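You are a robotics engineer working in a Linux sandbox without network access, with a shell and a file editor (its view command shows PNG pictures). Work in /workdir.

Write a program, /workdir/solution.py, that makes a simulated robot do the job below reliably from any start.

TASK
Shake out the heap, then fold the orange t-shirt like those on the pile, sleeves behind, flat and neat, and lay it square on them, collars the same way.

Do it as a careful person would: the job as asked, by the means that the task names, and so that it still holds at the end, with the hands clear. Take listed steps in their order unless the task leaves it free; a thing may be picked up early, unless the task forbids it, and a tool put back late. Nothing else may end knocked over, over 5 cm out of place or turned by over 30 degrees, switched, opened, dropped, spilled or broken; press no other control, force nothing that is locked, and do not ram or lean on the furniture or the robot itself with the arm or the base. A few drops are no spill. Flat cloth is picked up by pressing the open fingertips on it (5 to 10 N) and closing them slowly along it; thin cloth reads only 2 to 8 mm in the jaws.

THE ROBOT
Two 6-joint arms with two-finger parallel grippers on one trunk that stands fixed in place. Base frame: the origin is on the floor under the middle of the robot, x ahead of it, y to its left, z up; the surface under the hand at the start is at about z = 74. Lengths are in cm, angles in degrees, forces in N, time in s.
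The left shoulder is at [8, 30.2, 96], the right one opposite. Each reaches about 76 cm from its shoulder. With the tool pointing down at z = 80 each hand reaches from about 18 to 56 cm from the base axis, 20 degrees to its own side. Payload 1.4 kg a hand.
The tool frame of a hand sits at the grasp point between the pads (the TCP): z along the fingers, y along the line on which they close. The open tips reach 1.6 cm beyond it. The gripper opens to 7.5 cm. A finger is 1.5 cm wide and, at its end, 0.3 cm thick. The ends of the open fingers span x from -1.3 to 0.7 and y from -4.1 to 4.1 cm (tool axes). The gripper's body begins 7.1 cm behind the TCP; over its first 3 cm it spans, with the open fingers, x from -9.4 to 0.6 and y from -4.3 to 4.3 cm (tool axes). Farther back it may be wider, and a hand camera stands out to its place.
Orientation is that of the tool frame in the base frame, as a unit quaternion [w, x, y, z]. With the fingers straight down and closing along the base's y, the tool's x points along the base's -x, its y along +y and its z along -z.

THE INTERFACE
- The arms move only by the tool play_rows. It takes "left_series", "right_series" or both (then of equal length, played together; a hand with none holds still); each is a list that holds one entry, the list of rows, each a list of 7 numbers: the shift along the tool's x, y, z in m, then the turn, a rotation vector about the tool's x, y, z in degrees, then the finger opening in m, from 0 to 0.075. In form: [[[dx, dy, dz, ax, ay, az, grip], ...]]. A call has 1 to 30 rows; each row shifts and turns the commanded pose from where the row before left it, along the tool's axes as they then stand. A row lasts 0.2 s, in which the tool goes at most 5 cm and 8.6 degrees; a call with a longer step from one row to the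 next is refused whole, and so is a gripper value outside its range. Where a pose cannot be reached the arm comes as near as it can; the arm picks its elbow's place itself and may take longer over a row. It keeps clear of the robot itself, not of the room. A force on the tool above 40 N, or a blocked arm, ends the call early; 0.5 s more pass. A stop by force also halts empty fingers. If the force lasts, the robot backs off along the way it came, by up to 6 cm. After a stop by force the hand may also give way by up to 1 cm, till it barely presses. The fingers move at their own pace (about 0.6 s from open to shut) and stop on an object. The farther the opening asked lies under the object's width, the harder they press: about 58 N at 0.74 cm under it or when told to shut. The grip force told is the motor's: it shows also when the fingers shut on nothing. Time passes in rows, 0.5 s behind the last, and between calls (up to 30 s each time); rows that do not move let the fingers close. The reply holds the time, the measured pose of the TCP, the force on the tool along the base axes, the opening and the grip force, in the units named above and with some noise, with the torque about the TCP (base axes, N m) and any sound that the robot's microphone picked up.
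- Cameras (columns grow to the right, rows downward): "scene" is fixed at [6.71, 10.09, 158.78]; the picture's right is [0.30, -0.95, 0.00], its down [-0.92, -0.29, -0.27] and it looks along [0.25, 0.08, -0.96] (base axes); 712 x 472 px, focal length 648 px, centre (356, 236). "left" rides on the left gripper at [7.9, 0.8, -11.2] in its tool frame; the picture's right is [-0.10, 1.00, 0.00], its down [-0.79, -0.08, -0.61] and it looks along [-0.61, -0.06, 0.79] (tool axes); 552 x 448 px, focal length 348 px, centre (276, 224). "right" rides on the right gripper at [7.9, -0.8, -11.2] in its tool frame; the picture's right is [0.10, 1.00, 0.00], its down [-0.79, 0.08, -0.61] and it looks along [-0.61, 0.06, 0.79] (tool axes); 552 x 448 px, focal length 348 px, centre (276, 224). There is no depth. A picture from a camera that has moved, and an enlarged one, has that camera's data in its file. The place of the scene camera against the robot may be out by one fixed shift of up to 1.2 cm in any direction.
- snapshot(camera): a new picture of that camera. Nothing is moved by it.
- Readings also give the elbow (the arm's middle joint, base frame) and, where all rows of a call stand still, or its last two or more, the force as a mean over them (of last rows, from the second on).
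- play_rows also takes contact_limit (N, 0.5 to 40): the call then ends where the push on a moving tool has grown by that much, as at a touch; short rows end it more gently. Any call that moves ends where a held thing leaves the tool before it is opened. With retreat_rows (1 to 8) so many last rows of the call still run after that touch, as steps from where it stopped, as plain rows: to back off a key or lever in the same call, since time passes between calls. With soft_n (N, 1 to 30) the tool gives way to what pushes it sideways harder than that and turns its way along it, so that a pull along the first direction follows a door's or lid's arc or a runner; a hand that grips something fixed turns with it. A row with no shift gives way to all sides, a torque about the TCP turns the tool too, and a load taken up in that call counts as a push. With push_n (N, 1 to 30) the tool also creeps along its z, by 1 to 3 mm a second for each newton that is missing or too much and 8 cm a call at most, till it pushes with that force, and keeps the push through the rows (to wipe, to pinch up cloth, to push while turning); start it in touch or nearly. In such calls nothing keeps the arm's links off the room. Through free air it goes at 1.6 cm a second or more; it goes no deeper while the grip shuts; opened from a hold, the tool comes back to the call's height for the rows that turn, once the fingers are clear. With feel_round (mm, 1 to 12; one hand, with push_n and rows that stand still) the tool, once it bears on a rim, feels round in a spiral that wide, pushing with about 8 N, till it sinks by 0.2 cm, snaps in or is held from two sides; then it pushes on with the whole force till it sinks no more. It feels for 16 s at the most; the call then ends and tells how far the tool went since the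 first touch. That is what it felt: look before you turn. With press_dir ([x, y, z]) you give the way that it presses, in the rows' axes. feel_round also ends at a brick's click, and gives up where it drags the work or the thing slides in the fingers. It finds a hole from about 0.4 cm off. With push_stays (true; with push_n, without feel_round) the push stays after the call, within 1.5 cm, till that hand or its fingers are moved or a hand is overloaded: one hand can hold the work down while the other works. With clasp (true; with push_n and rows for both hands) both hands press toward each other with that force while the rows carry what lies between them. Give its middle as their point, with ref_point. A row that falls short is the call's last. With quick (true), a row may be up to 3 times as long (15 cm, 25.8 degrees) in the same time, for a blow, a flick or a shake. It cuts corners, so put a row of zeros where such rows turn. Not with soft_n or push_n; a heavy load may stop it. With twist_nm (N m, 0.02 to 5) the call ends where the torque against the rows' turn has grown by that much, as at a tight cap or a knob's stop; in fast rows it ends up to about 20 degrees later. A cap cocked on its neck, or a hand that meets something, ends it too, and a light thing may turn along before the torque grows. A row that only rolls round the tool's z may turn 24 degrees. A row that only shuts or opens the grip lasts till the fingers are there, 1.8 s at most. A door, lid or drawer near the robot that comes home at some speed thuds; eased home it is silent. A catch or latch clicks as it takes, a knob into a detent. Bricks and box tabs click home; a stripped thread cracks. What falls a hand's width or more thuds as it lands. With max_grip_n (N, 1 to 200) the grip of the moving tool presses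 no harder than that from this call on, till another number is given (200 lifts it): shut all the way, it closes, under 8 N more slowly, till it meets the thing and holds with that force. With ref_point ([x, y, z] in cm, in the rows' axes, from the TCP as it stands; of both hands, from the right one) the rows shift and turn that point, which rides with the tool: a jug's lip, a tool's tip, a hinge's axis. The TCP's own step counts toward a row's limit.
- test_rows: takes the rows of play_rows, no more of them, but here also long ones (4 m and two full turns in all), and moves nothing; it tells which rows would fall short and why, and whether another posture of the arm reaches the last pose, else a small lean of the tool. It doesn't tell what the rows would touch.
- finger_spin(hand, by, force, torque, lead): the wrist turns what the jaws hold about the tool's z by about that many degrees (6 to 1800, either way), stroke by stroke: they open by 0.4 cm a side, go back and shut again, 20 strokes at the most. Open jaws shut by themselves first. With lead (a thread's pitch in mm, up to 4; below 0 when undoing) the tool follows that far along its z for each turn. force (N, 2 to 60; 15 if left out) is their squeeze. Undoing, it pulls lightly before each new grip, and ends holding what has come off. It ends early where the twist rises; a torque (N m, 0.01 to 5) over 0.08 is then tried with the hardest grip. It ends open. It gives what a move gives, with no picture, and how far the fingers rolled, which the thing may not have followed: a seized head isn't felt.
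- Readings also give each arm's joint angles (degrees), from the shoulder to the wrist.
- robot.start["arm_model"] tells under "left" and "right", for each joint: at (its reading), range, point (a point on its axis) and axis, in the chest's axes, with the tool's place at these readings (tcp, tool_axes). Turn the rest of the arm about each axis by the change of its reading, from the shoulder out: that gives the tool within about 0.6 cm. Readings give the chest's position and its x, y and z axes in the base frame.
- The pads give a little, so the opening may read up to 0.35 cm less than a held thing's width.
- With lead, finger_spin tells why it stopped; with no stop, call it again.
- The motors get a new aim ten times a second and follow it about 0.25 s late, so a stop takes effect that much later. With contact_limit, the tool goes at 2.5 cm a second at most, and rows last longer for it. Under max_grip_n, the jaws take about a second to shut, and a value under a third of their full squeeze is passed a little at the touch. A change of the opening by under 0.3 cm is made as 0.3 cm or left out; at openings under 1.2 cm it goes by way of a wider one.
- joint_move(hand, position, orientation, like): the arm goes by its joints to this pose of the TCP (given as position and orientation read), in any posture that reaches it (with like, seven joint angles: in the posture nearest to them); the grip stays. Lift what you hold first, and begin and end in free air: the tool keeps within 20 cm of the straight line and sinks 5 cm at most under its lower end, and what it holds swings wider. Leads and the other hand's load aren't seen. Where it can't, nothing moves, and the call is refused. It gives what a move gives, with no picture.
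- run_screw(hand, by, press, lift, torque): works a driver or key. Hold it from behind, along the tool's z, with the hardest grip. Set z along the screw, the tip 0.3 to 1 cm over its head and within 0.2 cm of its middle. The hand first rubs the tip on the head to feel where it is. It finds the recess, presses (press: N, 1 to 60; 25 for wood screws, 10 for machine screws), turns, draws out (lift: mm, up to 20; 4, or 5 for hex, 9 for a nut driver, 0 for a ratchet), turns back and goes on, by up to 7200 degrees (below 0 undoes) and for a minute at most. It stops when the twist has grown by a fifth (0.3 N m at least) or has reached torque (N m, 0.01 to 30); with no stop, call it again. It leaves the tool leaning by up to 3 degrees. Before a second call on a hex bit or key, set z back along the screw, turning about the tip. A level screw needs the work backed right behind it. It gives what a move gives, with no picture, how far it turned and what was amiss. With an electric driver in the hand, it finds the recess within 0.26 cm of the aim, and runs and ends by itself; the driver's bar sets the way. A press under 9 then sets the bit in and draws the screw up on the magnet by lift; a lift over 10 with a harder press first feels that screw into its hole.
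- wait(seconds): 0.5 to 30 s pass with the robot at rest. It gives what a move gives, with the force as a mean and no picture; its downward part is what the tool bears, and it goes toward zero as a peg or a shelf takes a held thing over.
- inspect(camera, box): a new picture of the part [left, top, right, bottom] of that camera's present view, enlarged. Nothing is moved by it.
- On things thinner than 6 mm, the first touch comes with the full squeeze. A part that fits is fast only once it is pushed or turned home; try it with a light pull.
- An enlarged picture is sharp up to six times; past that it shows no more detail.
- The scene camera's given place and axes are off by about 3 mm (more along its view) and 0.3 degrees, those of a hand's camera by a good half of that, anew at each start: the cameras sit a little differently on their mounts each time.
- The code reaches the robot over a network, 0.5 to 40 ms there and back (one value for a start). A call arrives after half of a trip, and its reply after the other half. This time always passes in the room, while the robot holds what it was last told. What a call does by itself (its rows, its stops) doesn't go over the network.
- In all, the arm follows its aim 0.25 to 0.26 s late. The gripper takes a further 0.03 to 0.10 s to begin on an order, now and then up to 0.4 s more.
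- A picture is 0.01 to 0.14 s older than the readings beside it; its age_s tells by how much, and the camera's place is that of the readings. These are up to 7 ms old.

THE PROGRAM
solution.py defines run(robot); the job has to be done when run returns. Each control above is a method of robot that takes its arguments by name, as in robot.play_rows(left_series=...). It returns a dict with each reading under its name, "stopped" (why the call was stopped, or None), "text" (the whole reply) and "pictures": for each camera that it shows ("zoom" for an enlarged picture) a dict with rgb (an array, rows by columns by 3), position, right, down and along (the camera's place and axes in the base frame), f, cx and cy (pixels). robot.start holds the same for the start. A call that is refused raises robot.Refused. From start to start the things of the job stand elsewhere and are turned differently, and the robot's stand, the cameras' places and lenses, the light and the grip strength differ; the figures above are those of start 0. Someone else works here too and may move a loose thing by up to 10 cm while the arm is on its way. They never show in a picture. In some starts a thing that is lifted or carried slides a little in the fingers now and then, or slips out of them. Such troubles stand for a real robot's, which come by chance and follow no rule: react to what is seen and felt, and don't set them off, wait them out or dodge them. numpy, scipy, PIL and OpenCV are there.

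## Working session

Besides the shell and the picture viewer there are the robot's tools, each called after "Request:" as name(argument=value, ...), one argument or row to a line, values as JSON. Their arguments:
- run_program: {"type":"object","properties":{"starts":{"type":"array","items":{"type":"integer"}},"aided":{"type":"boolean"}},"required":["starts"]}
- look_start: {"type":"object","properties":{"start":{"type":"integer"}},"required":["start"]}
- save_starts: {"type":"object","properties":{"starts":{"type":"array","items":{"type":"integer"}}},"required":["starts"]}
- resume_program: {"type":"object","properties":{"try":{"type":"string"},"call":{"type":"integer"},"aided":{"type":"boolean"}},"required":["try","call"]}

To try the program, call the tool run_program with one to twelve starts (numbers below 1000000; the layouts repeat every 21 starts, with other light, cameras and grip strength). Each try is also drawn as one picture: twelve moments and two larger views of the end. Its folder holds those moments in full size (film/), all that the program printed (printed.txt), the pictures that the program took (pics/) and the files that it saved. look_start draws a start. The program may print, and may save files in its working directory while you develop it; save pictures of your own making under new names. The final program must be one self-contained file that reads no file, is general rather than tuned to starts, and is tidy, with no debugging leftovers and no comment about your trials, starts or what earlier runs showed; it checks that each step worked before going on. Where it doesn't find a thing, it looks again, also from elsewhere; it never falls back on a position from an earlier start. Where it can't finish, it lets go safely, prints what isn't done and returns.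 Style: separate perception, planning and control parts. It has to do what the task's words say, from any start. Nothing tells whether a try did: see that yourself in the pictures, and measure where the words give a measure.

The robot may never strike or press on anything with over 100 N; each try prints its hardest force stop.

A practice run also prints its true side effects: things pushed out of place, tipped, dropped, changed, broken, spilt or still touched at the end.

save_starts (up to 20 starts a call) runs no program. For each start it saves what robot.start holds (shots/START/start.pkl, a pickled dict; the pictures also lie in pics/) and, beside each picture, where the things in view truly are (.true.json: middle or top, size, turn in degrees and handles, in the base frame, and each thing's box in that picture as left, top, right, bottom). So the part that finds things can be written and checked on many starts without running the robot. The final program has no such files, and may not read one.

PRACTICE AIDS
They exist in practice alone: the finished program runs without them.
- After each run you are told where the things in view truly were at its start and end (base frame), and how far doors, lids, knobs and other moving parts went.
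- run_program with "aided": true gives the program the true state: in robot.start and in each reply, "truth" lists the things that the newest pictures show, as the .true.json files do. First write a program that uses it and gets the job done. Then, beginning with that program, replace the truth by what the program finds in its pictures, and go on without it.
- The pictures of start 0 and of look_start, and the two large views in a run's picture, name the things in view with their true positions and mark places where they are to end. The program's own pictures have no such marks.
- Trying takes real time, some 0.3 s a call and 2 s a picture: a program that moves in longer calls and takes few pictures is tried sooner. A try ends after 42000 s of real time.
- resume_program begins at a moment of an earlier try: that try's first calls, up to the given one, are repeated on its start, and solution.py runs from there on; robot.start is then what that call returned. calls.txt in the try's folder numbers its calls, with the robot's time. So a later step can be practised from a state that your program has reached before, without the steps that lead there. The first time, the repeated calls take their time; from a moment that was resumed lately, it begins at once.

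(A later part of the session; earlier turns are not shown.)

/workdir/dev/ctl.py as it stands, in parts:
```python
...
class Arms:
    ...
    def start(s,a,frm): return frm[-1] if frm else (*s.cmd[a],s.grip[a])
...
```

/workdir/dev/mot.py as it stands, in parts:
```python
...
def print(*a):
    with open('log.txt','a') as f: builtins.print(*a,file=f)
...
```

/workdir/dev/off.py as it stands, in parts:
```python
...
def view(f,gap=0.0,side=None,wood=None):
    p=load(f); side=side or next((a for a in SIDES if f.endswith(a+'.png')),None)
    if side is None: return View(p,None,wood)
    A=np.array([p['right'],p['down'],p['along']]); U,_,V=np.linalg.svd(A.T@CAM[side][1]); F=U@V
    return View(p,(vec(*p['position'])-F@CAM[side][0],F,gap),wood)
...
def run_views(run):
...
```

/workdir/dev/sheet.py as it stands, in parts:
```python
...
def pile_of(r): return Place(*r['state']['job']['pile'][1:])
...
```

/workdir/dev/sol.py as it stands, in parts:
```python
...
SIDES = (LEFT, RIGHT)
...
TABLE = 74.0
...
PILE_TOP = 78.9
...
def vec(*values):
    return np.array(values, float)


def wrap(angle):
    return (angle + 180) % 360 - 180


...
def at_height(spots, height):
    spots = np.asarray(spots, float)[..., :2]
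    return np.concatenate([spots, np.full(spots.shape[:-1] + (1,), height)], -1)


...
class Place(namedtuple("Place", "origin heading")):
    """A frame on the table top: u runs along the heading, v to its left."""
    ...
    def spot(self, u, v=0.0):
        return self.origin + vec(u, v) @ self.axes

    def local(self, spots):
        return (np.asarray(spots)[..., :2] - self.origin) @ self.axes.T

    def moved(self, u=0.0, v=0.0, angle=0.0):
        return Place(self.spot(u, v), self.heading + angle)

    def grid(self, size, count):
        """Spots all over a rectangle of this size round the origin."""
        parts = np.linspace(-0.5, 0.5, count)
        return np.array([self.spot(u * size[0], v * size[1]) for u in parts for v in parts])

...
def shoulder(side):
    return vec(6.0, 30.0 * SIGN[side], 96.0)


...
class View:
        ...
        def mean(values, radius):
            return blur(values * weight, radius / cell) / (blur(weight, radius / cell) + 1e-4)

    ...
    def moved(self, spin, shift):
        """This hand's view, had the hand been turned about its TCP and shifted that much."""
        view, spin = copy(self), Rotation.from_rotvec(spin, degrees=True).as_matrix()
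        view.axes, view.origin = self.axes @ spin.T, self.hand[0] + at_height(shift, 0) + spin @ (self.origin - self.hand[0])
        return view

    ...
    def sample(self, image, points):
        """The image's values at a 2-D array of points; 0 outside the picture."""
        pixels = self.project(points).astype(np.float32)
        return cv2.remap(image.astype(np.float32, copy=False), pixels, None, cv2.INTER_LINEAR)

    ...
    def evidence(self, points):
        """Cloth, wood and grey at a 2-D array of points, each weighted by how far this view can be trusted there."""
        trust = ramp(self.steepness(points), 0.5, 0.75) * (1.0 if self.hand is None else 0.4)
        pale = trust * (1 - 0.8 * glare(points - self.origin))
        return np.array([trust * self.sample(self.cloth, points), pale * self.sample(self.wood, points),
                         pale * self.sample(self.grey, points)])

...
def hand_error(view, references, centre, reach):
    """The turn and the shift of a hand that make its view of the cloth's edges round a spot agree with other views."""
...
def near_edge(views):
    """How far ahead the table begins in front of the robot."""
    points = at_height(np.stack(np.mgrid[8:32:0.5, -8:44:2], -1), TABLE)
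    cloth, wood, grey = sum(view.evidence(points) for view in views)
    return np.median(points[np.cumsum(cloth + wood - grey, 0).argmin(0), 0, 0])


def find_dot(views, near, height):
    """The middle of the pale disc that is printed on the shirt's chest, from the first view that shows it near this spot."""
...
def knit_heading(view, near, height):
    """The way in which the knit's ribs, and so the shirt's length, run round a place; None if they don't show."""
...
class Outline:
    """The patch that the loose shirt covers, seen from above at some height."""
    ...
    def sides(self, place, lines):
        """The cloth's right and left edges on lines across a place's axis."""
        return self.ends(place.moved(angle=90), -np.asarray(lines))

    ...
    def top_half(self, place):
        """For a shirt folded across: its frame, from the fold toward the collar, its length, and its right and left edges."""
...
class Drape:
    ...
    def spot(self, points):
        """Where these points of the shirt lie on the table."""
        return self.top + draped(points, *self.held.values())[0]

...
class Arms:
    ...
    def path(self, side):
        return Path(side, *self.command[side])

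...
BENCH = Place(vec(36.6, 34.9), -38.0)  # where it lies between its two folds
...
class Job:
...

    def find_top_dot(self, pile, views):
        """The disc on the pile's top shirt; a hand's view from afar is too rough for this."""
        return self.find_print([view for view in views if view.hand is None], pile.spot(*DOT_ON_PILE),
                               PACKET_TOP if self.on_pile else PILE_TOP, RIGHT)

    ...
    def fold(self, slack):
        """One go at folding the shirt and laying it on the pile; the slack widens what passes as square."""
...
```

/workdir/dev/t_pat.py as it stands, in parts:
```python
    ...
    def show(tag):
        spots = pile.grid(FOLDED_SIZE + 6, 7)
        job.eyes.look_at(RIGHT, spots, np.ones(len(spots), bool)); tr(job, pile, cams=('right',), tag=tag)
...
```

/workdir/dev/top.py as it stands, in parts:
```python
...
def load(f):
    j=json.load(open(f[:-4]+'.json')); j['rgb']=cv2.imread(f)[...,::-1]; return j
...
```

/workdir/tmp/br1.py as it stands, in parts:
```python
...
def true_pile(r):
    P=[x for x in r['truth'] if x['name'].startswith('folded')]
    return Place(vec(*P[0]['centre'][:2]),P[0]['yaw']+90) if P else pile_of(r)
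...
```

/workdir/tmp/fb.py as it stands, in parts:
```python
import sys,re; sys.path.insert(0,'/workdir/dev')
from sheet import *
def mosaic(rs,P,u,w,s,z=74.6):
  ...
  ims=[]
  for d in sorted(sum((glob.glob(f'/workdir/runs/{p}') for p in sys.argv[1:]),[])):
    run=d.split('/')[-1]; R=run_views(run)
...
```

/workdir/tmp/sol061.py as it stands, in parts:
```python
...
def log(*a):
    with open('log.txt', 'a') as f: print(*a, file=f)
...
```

View /workdir/tmp/m.png

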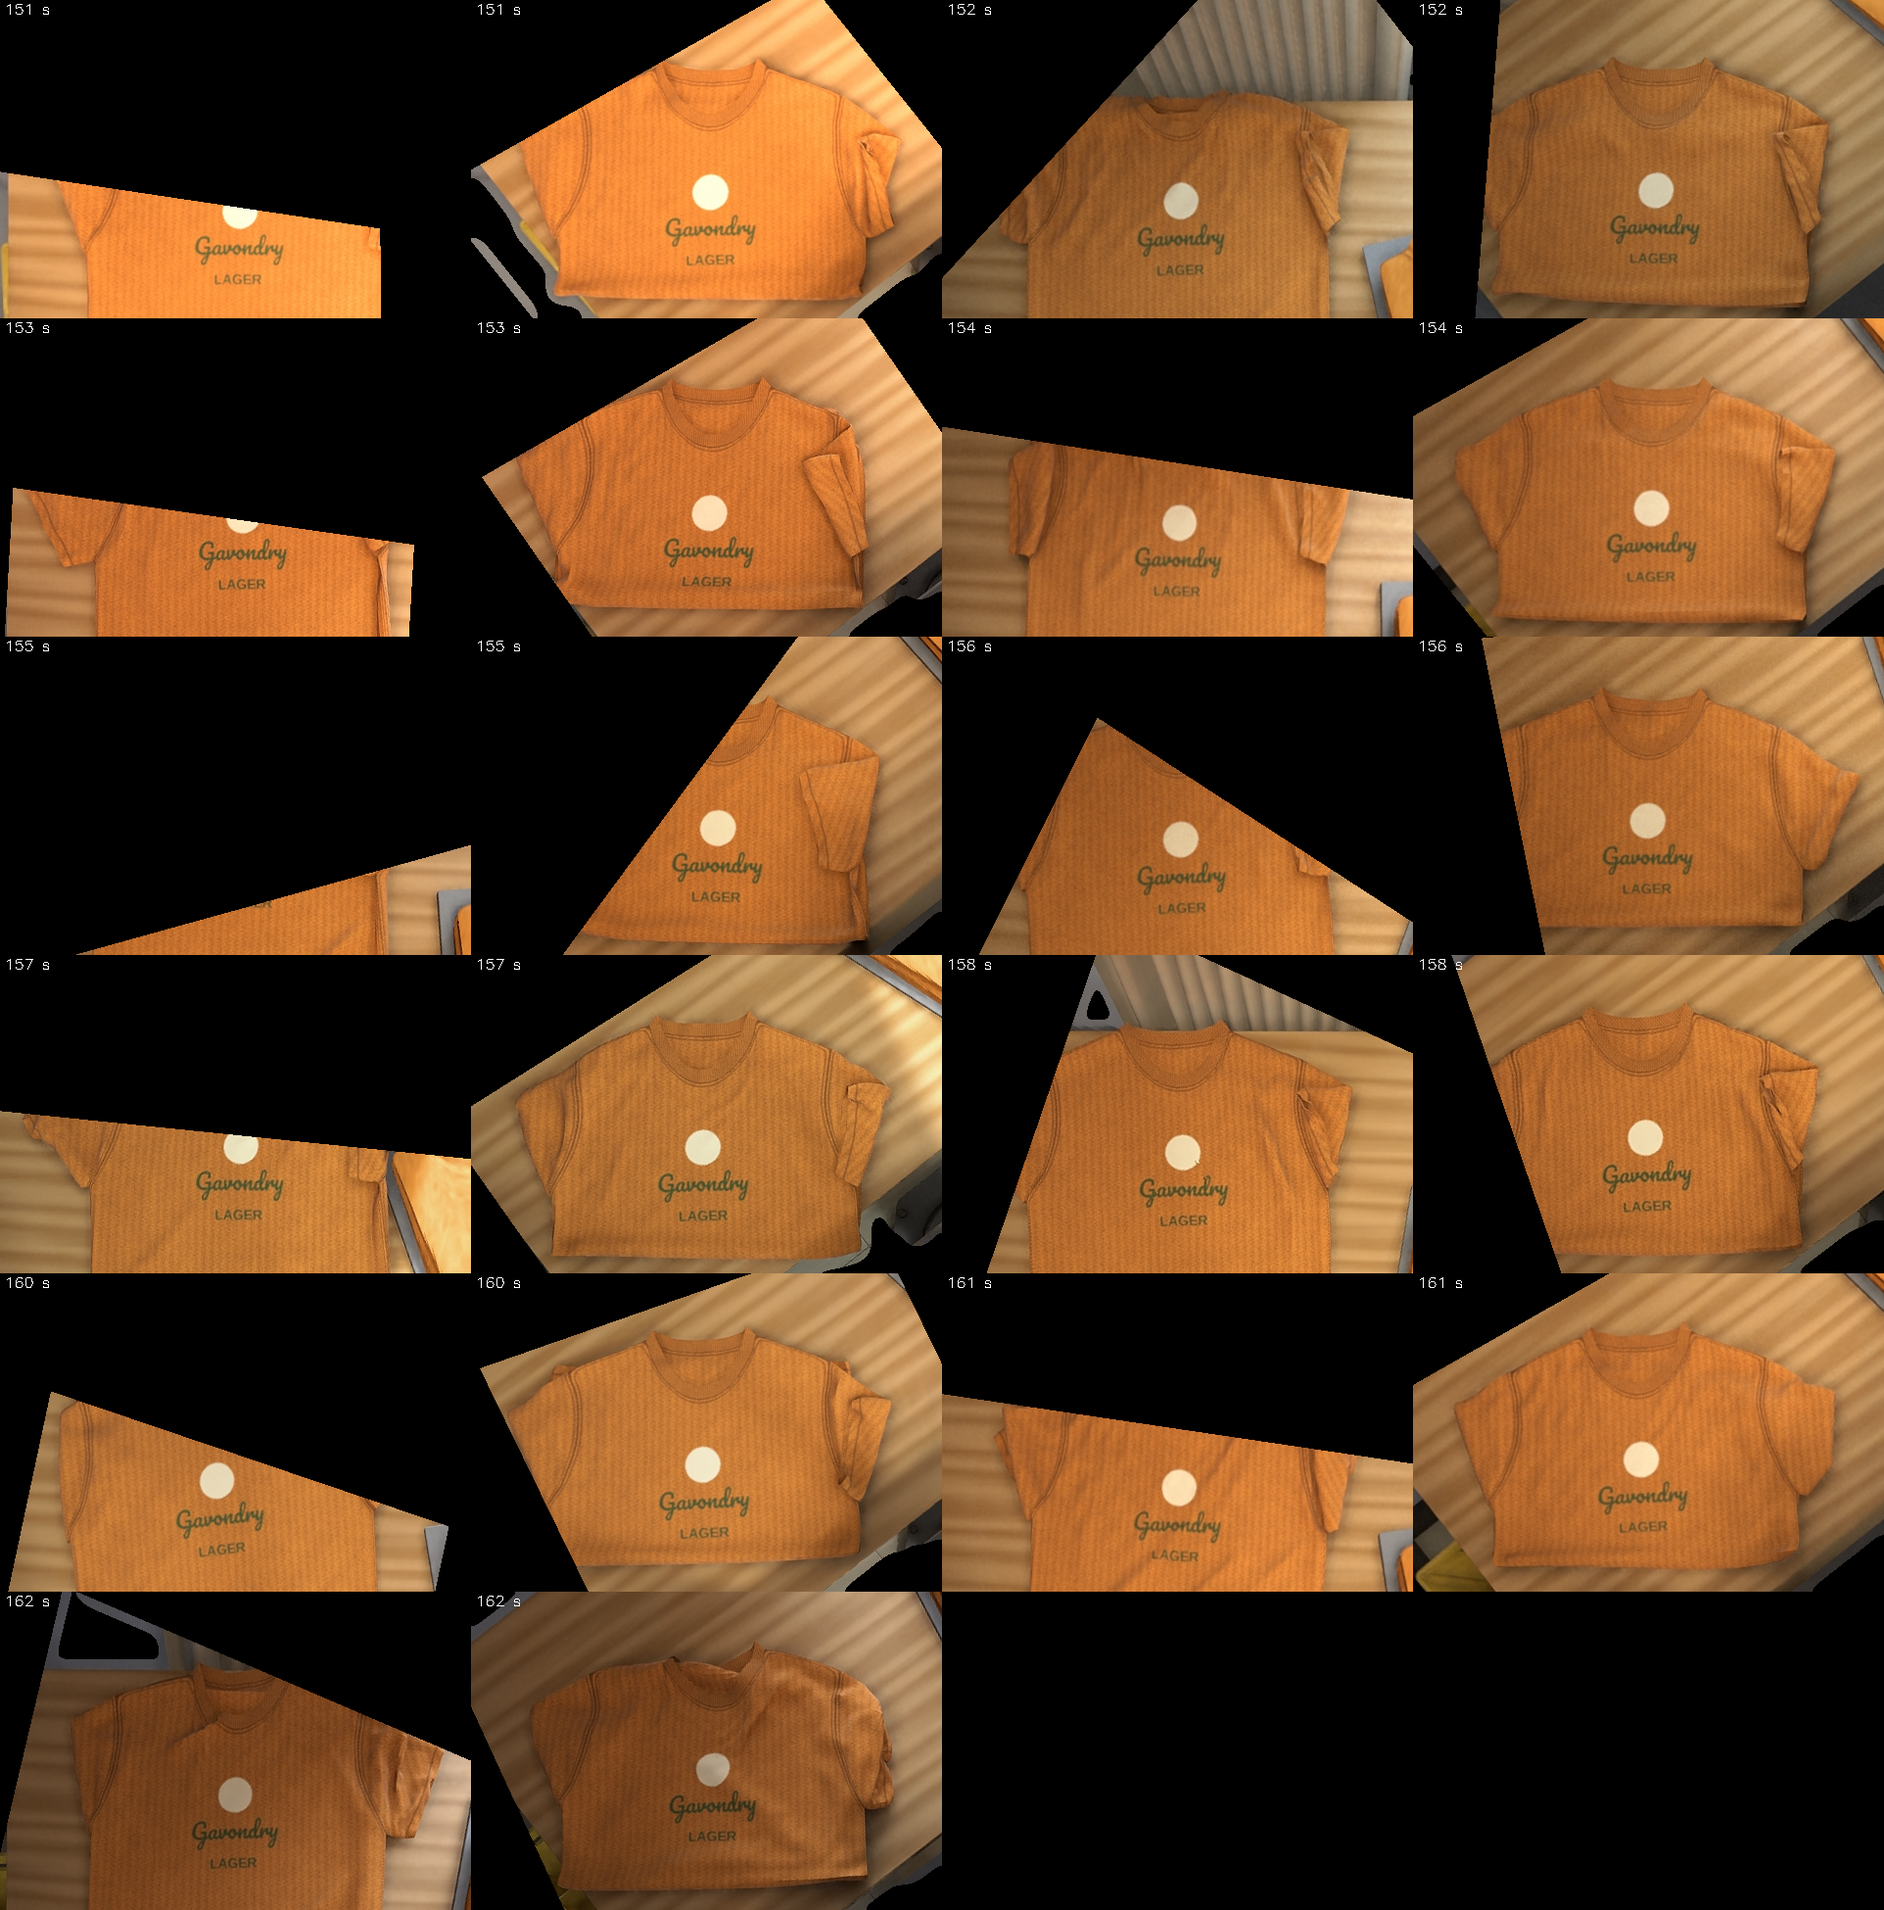

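```bash
cd /workdir && cat > tmp/fb2.py <<'EOF'
import sys,re; sys.path.insert(0,'/workdir/dev'); sys.path.insert(0,'/workdir/tmp')
from fb import *
ims=[]
for d in sorted(sum((glob.glob(f'/workdir/runs/{p}') for p in sys.argv[1:]),[])):
    run=d.split('/')[-1]; R=run_views(run); last=-99
    for k,r in enumerate(R):
        if 'survey<locate_top' in r['who'] and r['camera']=='scene' and not r['zoom']:
            if 'pile' in R[k-1]['who'] or 'find_top_dot' in R[k-1]['who']: continue
            b=[r]; j=k+1
            while j<len(R) and ('survey' in R[j]['who']) and (R[j]['zoom'] or R[j]['camera']!='scene'): b.append(R[j]); j+=1
            V=[]
            for x in b:
                v=x['load']()
                if x['camera']!='scene':
                    if not x['zoom']: err=hand_error(v,V,BENCH.spot(14,-4),34)
                    v=v.moved(*err)
                V.append(v)
            try:
                o=Outline(V,pile_of(r)); fold,length,right,left=o.top_half(BENCH); dot=find_dot(V,fold.spot(16.3),74.8)
            except Trouble: continue
            if dot is None: continue
            h=knit_heading(V[0],Place(dot,fold.heading),74.8) or fold.heading; u,v=fold.local(dot); top=Place(dot,h).moved(-u)
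            rr=o.sides(top,np.arange(12,29,4.))[0]
            print(run[-3:],r['call'],'len-u %.1f u %.1f v %.1f dh %.1f'%(length-u,u,v,h-fold.heading),rr)
            im=mosaic(b,top,(-3,41),(-36,30),5.5); cv2.putText(im,run[-3:]+' %.1f'%rr.min(),(4,14),0,.5,(255,255,255),1); ims.append(im)
show(ims,5)
EOF
rm -f tmp/m.png; python3 tmp/fb2.py '061_start*'; python3 tmp/fb2.py '05[89]_start*' '060_start*'
```

```text
151 149 len-u 20.7 u 16.3 v -0.4 dh 1.0 [-28.2 -27.3 -28.1 -29.4 -25.2]
151 184 len-u 20.9 u 16.3 v -0.4 dh 0.5 [-28.4 -27.4 -28.1 -29.1 -25.1]
152 138 len-u 20.4 u 17.7 v -0.5 dh 1.0 [-24.5 -25.1 -25.5 -25.9 -26.4]
153 84 len-u 20.7 u 14.8 v -0.3 dh -1.5 [-24.4 -23.9 -23.9 -23.1 -21.7]
154 165 len-u 20.3 u 17.7 v -0.4 dh 0.0 [-24.5 -25.6 -27.  -28.  -27.6]
155 153 len-u 20.7 u 17.7 v -1.3 dh 0.0 [-23.1 -22.8 -23.5 -24.  -24.6]
156 226 len-u 20.7 u 16.5 v -0.1 dh -1.5 [-28.  -29.5 -31.2 -32.6 -25.3]
156 252 len-u 20.7 u 16.5 v -0.1 dh -1.0 [-28.  -29.3 -31.2 -32.5 -25.3]
157 431 len-u 20.9 u 16.9 v 0.8 dh 1.0 [-24.7 -25.9 -27.1 -28.2 -26.9]
158 148 len-u 20.3 u 18.1 v 0.5 dh 2.5 [-24.1 -24.7 -25.8 -26.6 -27. ]
160 127 len-u 20.6 u 15.1 v 0.1 dh -0.5 [-25.9 -27.  -28.1 -29.3 -24. ]
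160 157 len-u 20.6 u 15.1 v 0.2 dh -0.5 [-25.7 -27.1 -26.6 -25.5 -24. ]
161 152 len-u 20.9 u 16.7 v 1.3 dh 2.0 [-27.4 -29.6 -29.9 -30.2 -26.4]
162 144 len-u 18.7 u 18.8 v -1.8 dh -4.5 [-24.6 -28.  -27.  -27.2 -25.8]
113 165 len-u 20.8 u 15.1 v 1.8 dh 0.5 [-25.4 -26.5 -27.6 -28.1 -23. ]
115 192 len-u 18.9 u 18.5 v -0.8 dh -2.0 [-23.2 -24.  -24.9 -25.7 -26.5]
116 157 len-u 20.1 u 17.6 v -0.6 dh -3.0 [-25.  -25.5 -27.1 -28.3 -26.9]
118 93 len-u 20.0 u 16.3 v 0.3 dh -2.5 [-26.8 -27.9 -28.5 -29.2 -25. ]
120 215 len-u 20.5 u 13.4 v 3.5 dh 6.0 [-27.6 -29.  -30.4 -29.7 -26.1]
121 93 len-u 20.1 u 14.3 v 1.2 dh -2.0 [-28.6 -29.  -29.5 -28.  -24. ]
122 255 len-u 20.3 u 15.9 v 0.1 dh -3.5 [-24.9 -25.8 -26.7 -27.7 -24.9]
122 287 len-u 20.1 u 15.9 v 0.1 dh -3.5 [-24.8 -25.8 -26.7 -27.7 -25. ]
123 155 len-u 20.5 u 17.1 v 0.9 dh -1.0 [-24.8 -26.2 -27.7 -29.3 -27. ]
124 80 len-u 20.0 u 16.3 v 1.2 dh -0.5 [-26.8 -26.4 -26.1 -25.2 -24.4]
125 165 len-u 20.1 u 15.9 v -0.8 dh -3.5 [-28.5 -27.8 -28.4 -29.1 -25.2]
125 195 len-u 20.1 u 15.9 v -0.8 dh -3.5 [-28.5 -27.8 -28.4 -29.1 -25.2]
126 181 len-u 21.4 u 15.2 v 2.4 dh 3.0 [-27.2 -29.2 -30.6 -31.2 -25.3]
126 211 len-u 21.5 u 15.2 v 2.5 dh 3.0 [-27.3 -29.2 -30.6 -31.2 -25.3]
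127 142 len-u 20.9 u 17.5 v 0.9 dh 1.5 [-27.5 -27.8 -27.2 -26.2 -24.3]
128 229 len-u 20.2 u 15.4 v 0.9 dh -2.0 [-25.5 -30.2 -27.6 -25.9 -22. ]
129 121 len-u 20.3 u 15.0 v 1.6 dh 0.5 [-29.4 -31.2 -28.8 -23.8 -22. ]
130 172 len-u 20.5 u 16.1 v 0.7 dh 0.0 [-25.4 -26.6 -28.  -29.2 -25.7]
131 155 len-u 17.7 u 18.2 v 1.3 dh 6.5 [-23.1 -22.3 -22.4 -21.7 -20.7]
133 152 len-u 20.8 u 16.6 v 2.6 dh 1.0 [-26.  -27.7 -29.4 -30.3 -25.8]
134 155 len-u 21.3 u 16.9 v 1.2 dh 2.0 [-27.  -26.7 -26.8 -27.1 -24.8]
135 145 len-u 21.2 u 15.7 v 1.1 dh -1.0 [-28.4 -28.7 -28.5 -28.5 -24.7]
135 178 len-u 21.2 u 15.7 v 1.1 dh -1.5 [-28.5 -28.7 -28.5 -28.3 -24.8]
136 97 len-u 20.8 u 16.2 v 2.1 dh 0.5 [-24.8 -25.7 -26.9 -28.  -27.3]
139 88 len-u 20.6 u 16.0 v -0.0 dh -1.5 [-25.9 -27.5 -28.7 -29.  -24.5]
140 168 len-u 20.2 u 17.1 v 1.6 dh 0.5 [-27.5 -28.4 -28.3 -28.2 -26.8]
141 259 len-u 20.0 u 17.1 v 0.7 dh -1.5 [-25.3 -26.9 -28.3 -29.2 -25.4]
141 288 len-u 20.0 u 17.1 v 0.7 dh -1.5 [-25.3 -26.8 -28.3 -29.2 -25.4]
142 179 len-u 17.7 u 18.2 v -1.2 dh -3.0 [-23.1 -25.1 -23.6 -23.2 -22.9]
142 456 len-u 20.5 u 17.7 v 0.6 dh 1.0 [-24.8 -24.7 -25.8 -27.1 -27.6]
143 179 len-u 19.2 u 15.7 v 1.2 dh -1.0 [-24.3 -25.5 -26.7 -27.6 -24.7]
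144 175 len-u 20.5 u 17.0 v 0.3 dh -2.5 [-23.6 -24.5 -25.5 -26.2 -26. ]
145 81 len-u 21.0 u 17.1 v 1.8 dh 2.5 [-27.3 -28.7 -29.7 -29.8 -25.9]
146 155 len-u 20.2 u 17.9 v -0.6 dh -3.5 [-24.7 -26.4 -25.4 -26.7 -26.3]
147 151 len-u 20.9 u 16.7 v 2.3 dh 1.5 [-25.5 -27.5 -28.9 -29.3 -24.9]
147 373 len-u 20.9 u 16.6 v 2.6 dh 2.5 [-24.5 -25.4 -26.5 -27.2 -27. ]
148 149 len-u 20.6 u 18.2 v 1.0 dh 2.0 [-26.1 -28.1 -28.6 -29.6 -29.7]
149 143 len-u 20.5 u 17.9 v 1.1 dh 0.5 [-26.  -27.  -28.  -27.1 -25.1]
149 453 len-u 21.4 u 16.6 v 2.5 dh 1.5 [-29.7 -30.5 -29.9 -29.  -27.2]
150 346 len-u 22.8 u 16.2 v 4.6 dh 3.5 [-29.9 -30.7 -30.5 -30.3 -26.1]
```

View /workdir/tmp/m.png

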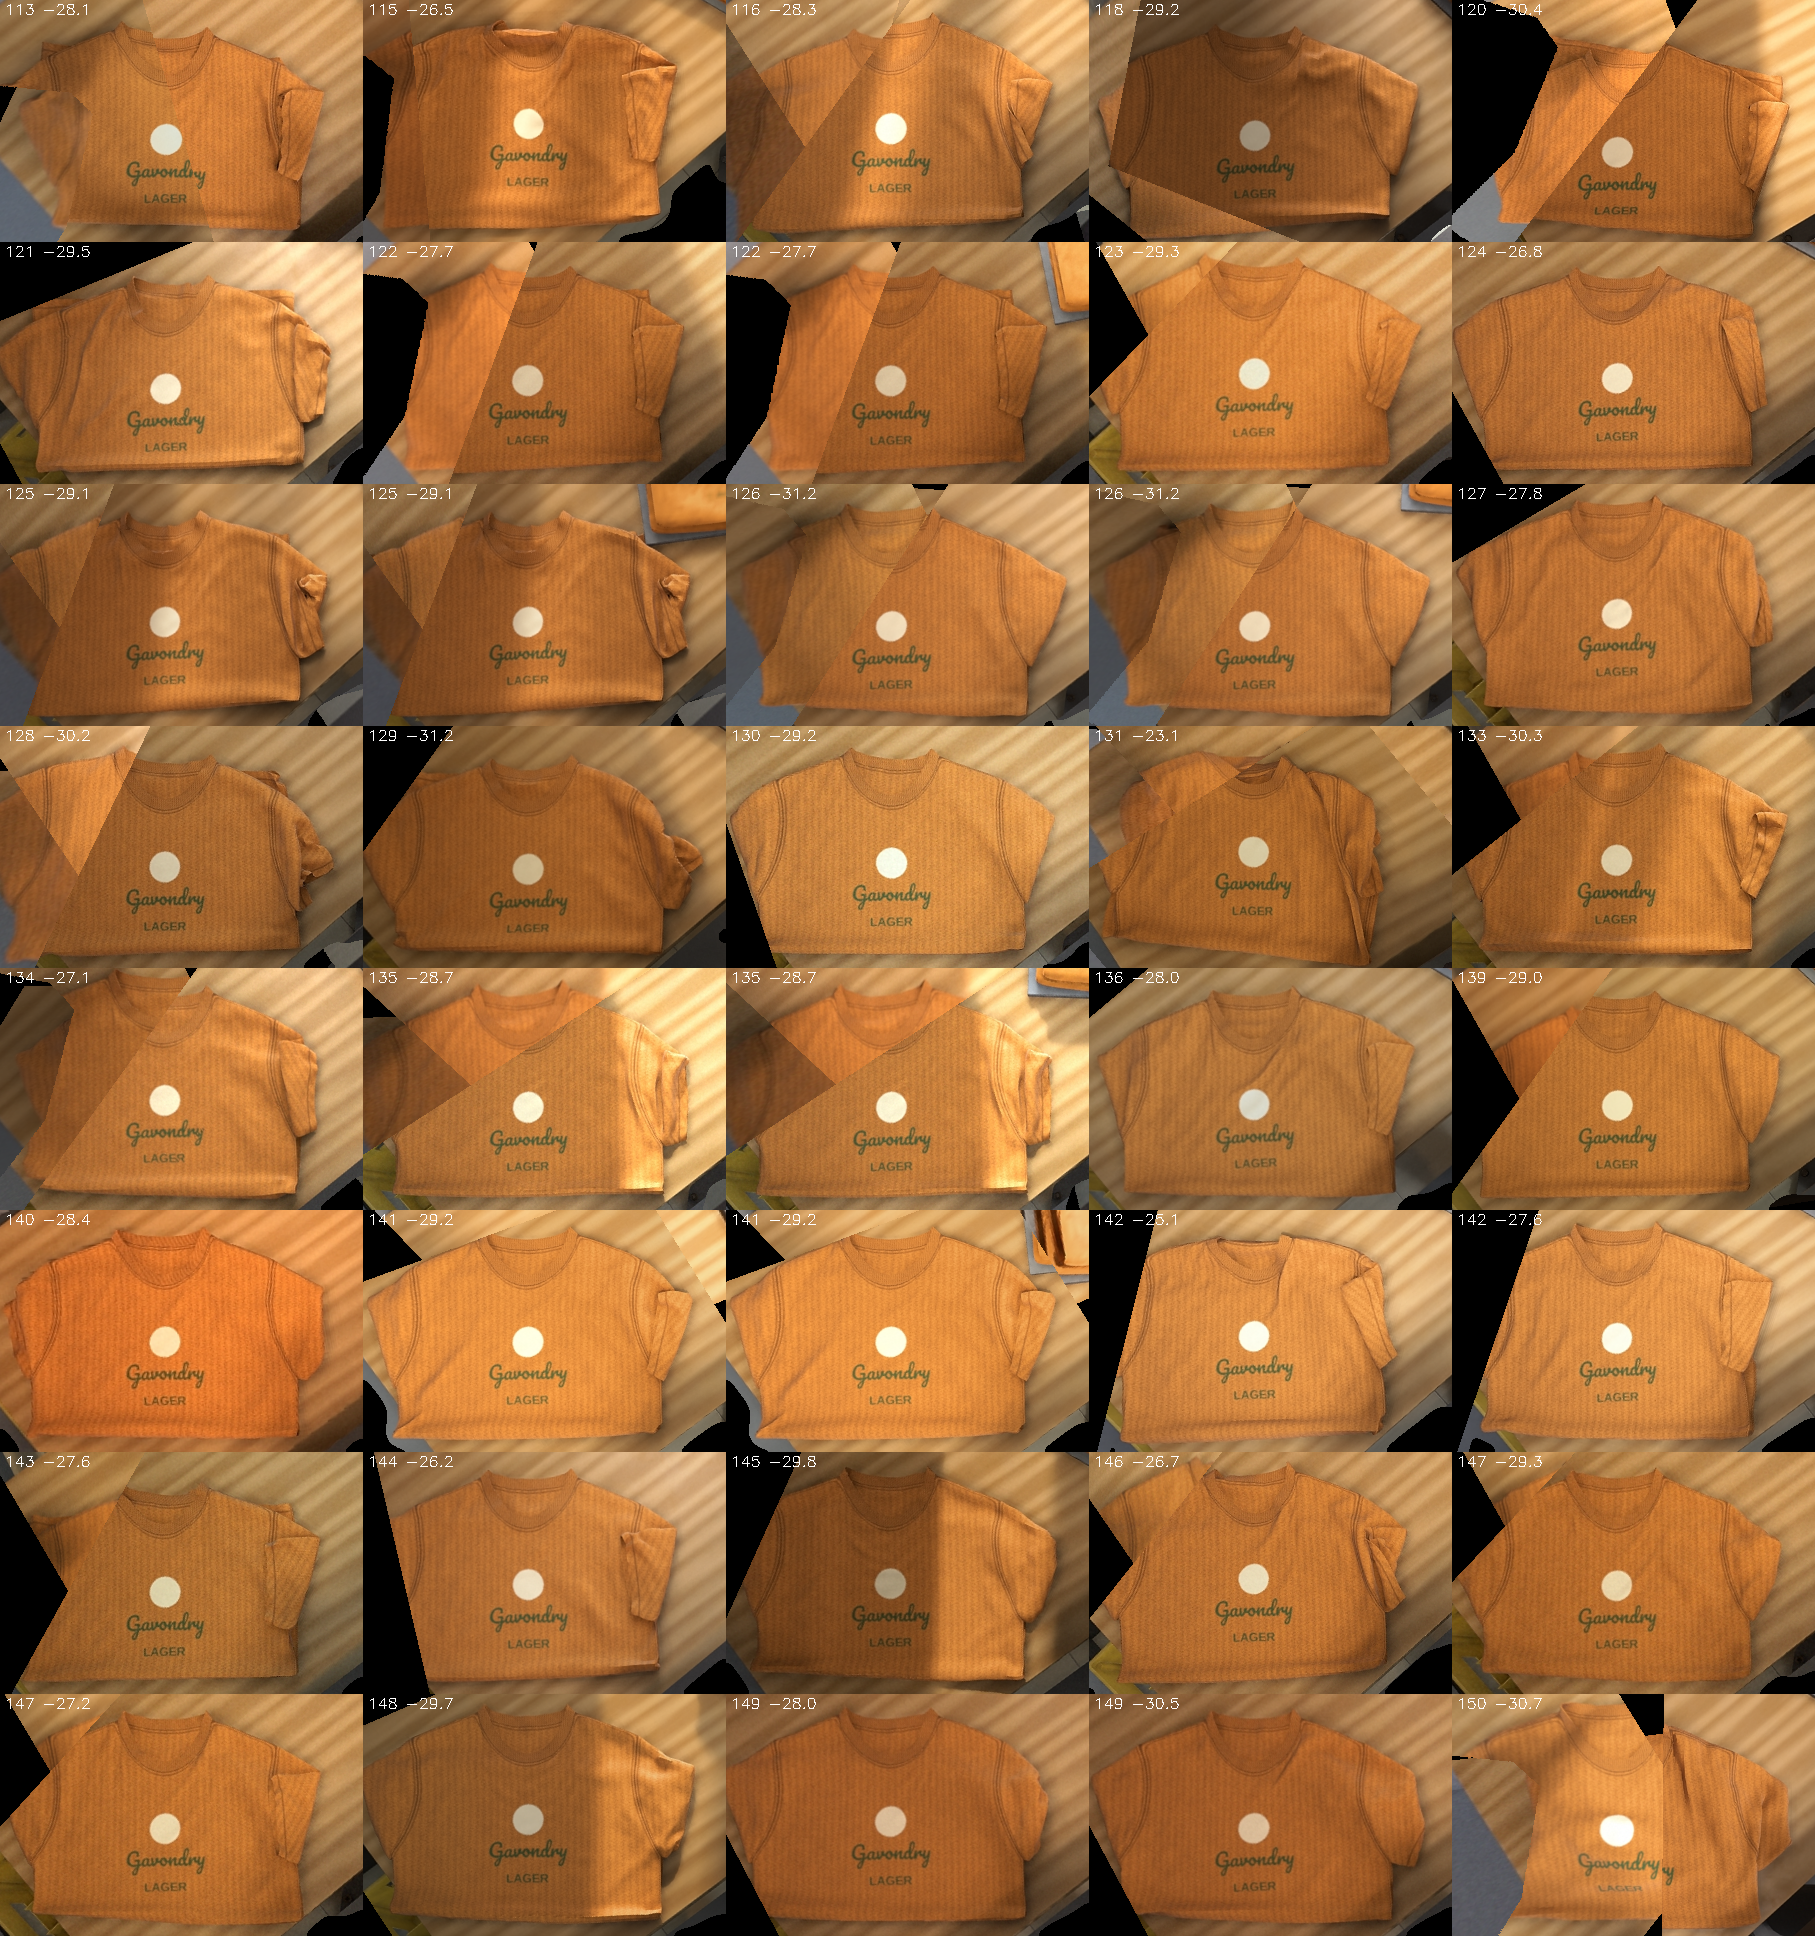

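```bash
cd /workdir && cat > tmp/let1.py <<'EOF'
import sys,re; sys.path.insert(0,'/workdir/dev'); sys.path.insert(0,'/workdir/tmp')
from sheet import *
def ink(view,dot):
    headings=np.arange(-180,180,5)
    points=at_height([Place(dot,h).moved(-6.8).grid((1.6,11),9) for h in headings],PILE_TOP)
    red,seen=view.sample(np.log(view.rgb[...,0]+14),points),view.sample(view.cloth+view.wood,points)>0.9
    seen=view.sample(view.free,points)>0.99
    dark=(seen*np.clip(np.median(red[seen])-red,-0.1,0.4)).mean(1)
    t=view.sample(view.tint[...,0],points); green=(seen*np.clip(np.median(t[seen])-t,-0.1,0.3)).mean(1)
    both=(seen*np.clip(np.minimum(np.median(t[seen])-t,np.median(red[seen])-red),0,0.2)).mean(1)
    return headings,dark,green,both,seen.mean(1)
out=[]
for d in sorted(glob.glob('/workdir/runs/06[01]_start*')+glob.glob('/workdir/runs/05[89]_start*')):
    run=d.split('/')[-1]; R=run_views(run); s=int(run[-3:]); T=true_pile(s)
    if T is None: print('no truth',s); continue
    for r in R:
        if r['state']['job'].get('pile_moved') or r['state']['job'].get('home') is not None: break
        if 'fit_pile' in r['who'] or 'find_top_dot' in r['who'] or ('look_down' in r['who'] and r['camera']=='right'):
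            v=r['load'](); dot=find_dot([v],T.origin,PILE_TOP)
            if dot is None:
                if 'look_down' in r['who']: print('NO DOT',s,r['call'])
                continue
            H,a,b,c,seen=ink(v,dot); row=[s,r['call'],'scene' if r['camera']=='scene' else 'down' if 'look_down' in r['who'] else 'at']
            k=c.argmax(); far=np.abs(wrap(H-H[k]))>75
            row+=[wrap(H[k]-T.heading),c[k],c[far].max(),seen[np.abs(wrap(H-T.heading)).argmin()]]; out.append(row)
pickle.dump(out,open('/workdir/tmp/let1.pkl','wb'))
for kind in ('scene','at','down'):
    X=np.array([r[3:] for r in out if r[2]==kind]); print(kind,len(X),'err pct',np.percentile(np.abs(X[:,0]),[50,90,100]),'score',np.percentile(100*X[:,1],[0,5,50]),'second',np.percentile(100*X[:,2],[50,95,100]))
for r in out:
    if abs(r[3])>15 or r[4]<.06 or r[5]>.03: print(r[:3],'%.0f %.3f %.3f %.2f'%tuple(r[3:]))
EOF
python3 tmp/let1.py
```

```text
no truth 122
no truth 125
no truth 132
no truth 143
no truth 146
no truth 153
scene 51 err pct [ 5.  7. 48.] score [0.2 1.7 9.9] second [1.7 2.4 2.6]
at 97 err pct [  4.  19. 134.] score [0.1 0.5 8.8] second [1.3 2.4 2.8]
down 14 err pct [ 8.5 12.1 14. ] score [2.8 3.5 6.8] second [1.7 2.7 3.2]
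[113, 174, 'at'] 90 0.001 0.000 0.00
[119, 5, 'at'] 1 0.034 0.005 1.00
[120, 5, 'at'] -1 0.045 0.005 1.00
[120, 6, 'at'] 4 0.039 0.001 1.00
[121, 101, 'down'] 10 0.052 0.010 0.91
[128, 238, 'at'] -25 0.019 0.003 0.00
[129, 129, 'down'] 13 0.055 0.022 1.00
[131, 6, 'at'] -23 0.031 0.009 0.09
[134, 5, 'at'] 10 0.038 0.005 1.00
[134, 165, 'at'] 10 0.044 0.004 1.00
[134, 166, 'at'] -15 0.003 0.000 0.00
[134, 168, 'down'] 10 0.046 0.008 1.00
[135, 160, 'down'] 4 0.060 0.008 0.93
[136, 100, 'at'] 5 0.042 0.006 1.00
[137, 5, 'at'] 8 0.051 0.005 1.00
[144, 179, 'at'] 7 0.020 0.008 0.10
[151, 5, 'at'] 134 0.002 0.001 1.00
[151, 6, 'at'] 19 0.006 0.001 1.00
[151, 8, 'at'] 14 0.018 0.001 1.00
[151, 9, 'at'] 14 0.007 0.001 1.00
[151, 156, 'at'] -1 0.055 0.006 1.00
[151, 158, 'at'] 19 0.011 0.001 1.00
[151, 159, 'at'] 29 0.002 0.002 1.00
[151, 161, 'down'] 14 0.028 0.003 0.94
[152, 142, 'at'] 72 0.006 0.001 0.00
[154, 3, 'scene'] 48 0.002 0.001 0.00
[154, 6, 'at'] -22 0.029 0.002 0.02
[154, 170, 'at'] 13 0.058 0.022 1.00
[155, 163, 'down'] 10 0.085 0.032 1.00
[157, 2, 'scene'] 20 0.007 0.001 1.00
[157, 3, 'scene'] 5 0.027 0.003 1.00
[157, 5, 'at'] 5 0.021 0.003 1.00
[157, 6, 'at'] 15 0.011 0.000 1.00
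[157, 433, 'scene'] 20 0.007 0.001 1.00
[157, 434, 'scene'] 5 0.027 0.003 1.00
[157, 436, 'at'] 20 0.005 0.001 1.00
[157, 437, 'at'] 20 0.014 0.000 1.00
[159, 6, 'at'] 12 0.043 0.000 0.58
[160, 4, 'at'] 14 0.006 0.001 1.00
[160, 7, 'at'] -1 0.028 0.003 1.00
[160, 130, 'at'] -1 0.037 0.002 1.00
[160, 133, 'at'] -1 0.028 0.004 1.00
[160, 136, 'down'] -1 0.039 0.006 0.95
```

```bash
cd /workdir && cat > tmp/tb1.py <<'EOF'
import sys,re; sys.path.insert(0,'/workdir/dev'); sys.path.insert(0,'/workdir/tmp')
from sheet import *
o=[]
for d in sorted(glob.glob('/workdir/runs/06[01]_start*')+glob.glob('/workdir/runs/05[89]_start*')):
    run=d.split('/')[-1]; R=run_views(run); V=[r['load']() for r in R[:2] if r['camera']=='scene']
    P=at_height(Place(vec(44,16),0.).grid((30,50),20),TABLE)[None]
    c,w,g=sum(v.evidence(P) for v in V).sum((1,2)); o.append('%s e%.0f %.2f (%.0f)'%(run[-3:],near_edge(V),g/(c+w+g),c+w+g))
print(' | '.join(o))
EOF
python3 tmp/tb1.py; python3 dev/brief.py 061 159 | head -12 | cut -c1-250; python3 - <<'EOF'
import pickle
s=pickle.load(open('/workdir/shots/12/start.pkl','rb')); print({k:v for k,v in s.items() if 'position' in k or 'orient' in k})
EOF
cat > tmp/l12.py <<'EOF'
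import sys; sys.path.insert(0,'/workdir/dev'); sys.path.insert(0,'/workdir/tmp')
from fb import *
R=run_views('061_start159')[:6]
im=np.ascontiguousarray(mosaic(R,Place(vec(0,0),0.),(-20,110),(-110,60),6,74))
px=lambda p:(int((60-p[1])*6),int((110-p[0])*6))
for s in SIDES:
    for r in (57.5,70): cv2.circle(im,px(shoulder(s)),int(r*6),(0,255,255),1)
cv2.rectangle(im,px((16.5,45)),px((-16.5,-45)),(255,0,0),1)
show([im],1)
EOF
rm -f tmp/m.png; python3 tmp/l12.py
```

```text
113 e14 0.00 (274) | 114 e20 0.00 (629) | 115 e24 0.00 (396) | 116 e19 0.00 (446) | 118 e19 0.00 (405) | 119 e16 0.00 (477) | 120 e20 0.00 (622) | 121 e18 0.00 (437) | 122 e16 0.00 (552) | 123 e16 0.00 (355) | 124 e20 0.00 (308) | 125 e20 0.00 (327) | 126 e20 0.00 (337) | 127 e18 0.00 (391) | 128 e20 0.00 (385) | 129 e19 0.00 (280) | 130 e19 0.00 (362) | 131 e16 0.00 (339) | 132 e20 0.00 (208) | 133 e16 0.00 (362) | 134 e16 0.00 (549) | 135 e20 0.00 (428) | 136 e24 0.00 (356) | 137 e20 0.00 (501) | 139 e20 0.00 (389) | 140 e16 0.00 (392) | 141 e20 0.00 (333) | 142 e18 0.00 (376) | 143 e18 0.00 (355) | 144 e18 0.00 (322) | 145 e20 0.00 (371) | 146 e18 0.00 (299) | 147 e20 0.00 (383) | 148 e18 0.00 (293) | 149 e19 0.00 (303) | 150 e20 0.00 (243) | 151 e19 0.00 (500) | 152 e16 0.00 (382) | 153 e20 0.00 (376) | 154 e18 0.00 (286) | 155 e16 0.00 (316) | 156 e20 0.00 (366) | 157 e24 0.00 (547) | 158 e19 0.00 (395) | 159 e32 0.69 (249) | 160 e20 0.00 (372) | 161 e18 0.00 (335) | 162 e18 0.00 (329)
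== 159 R shake [reach carry<take_tail<find_hem right [ 42. 19.7 146. ] 6 -6.6] 
    @25 TROUBLE hem out of reach; [reach carry<shake<take_tail right [ 40.4 18.6 160.6] 6 -33.1] 
    @28 TROUBLE hem out of reach; 
    @39 anchored right [ 0.3 -0.1 -0.3] 1.67; R R R R 
    @71 TROUBLE hem the fingers caught no cloth; R R R R 
    @104 TROUBLE hem the fingers caught no cloth; R R R R 
    @138 TROUBLE hem the fingers caught no cloth; R R R R 
    @172 TROUBLE hem the fingers caught no cloth; R R R R 
    @206 TROUBLE hem the fingers caught no cloth; R R R R 
    @240 TROUBLE hem the fingers caught no cloth; R R R R 
    @275 TROUBLE hem the fingers caught no cloth; R R R R 
    @308 TROUBLE hem the fingers caught no cloth; 
{'left_position': [26.92, -2.22, 99.32], 'left_orientation': [0.0, 0.008, 1.0, -0.007], 'right_position': [28.95, -26.87, 102.75], 'right_orientation': [0.001, -0.004, 1.0, 0.004], 'chest position': [-0.01, -0.02, 95.99]}
```

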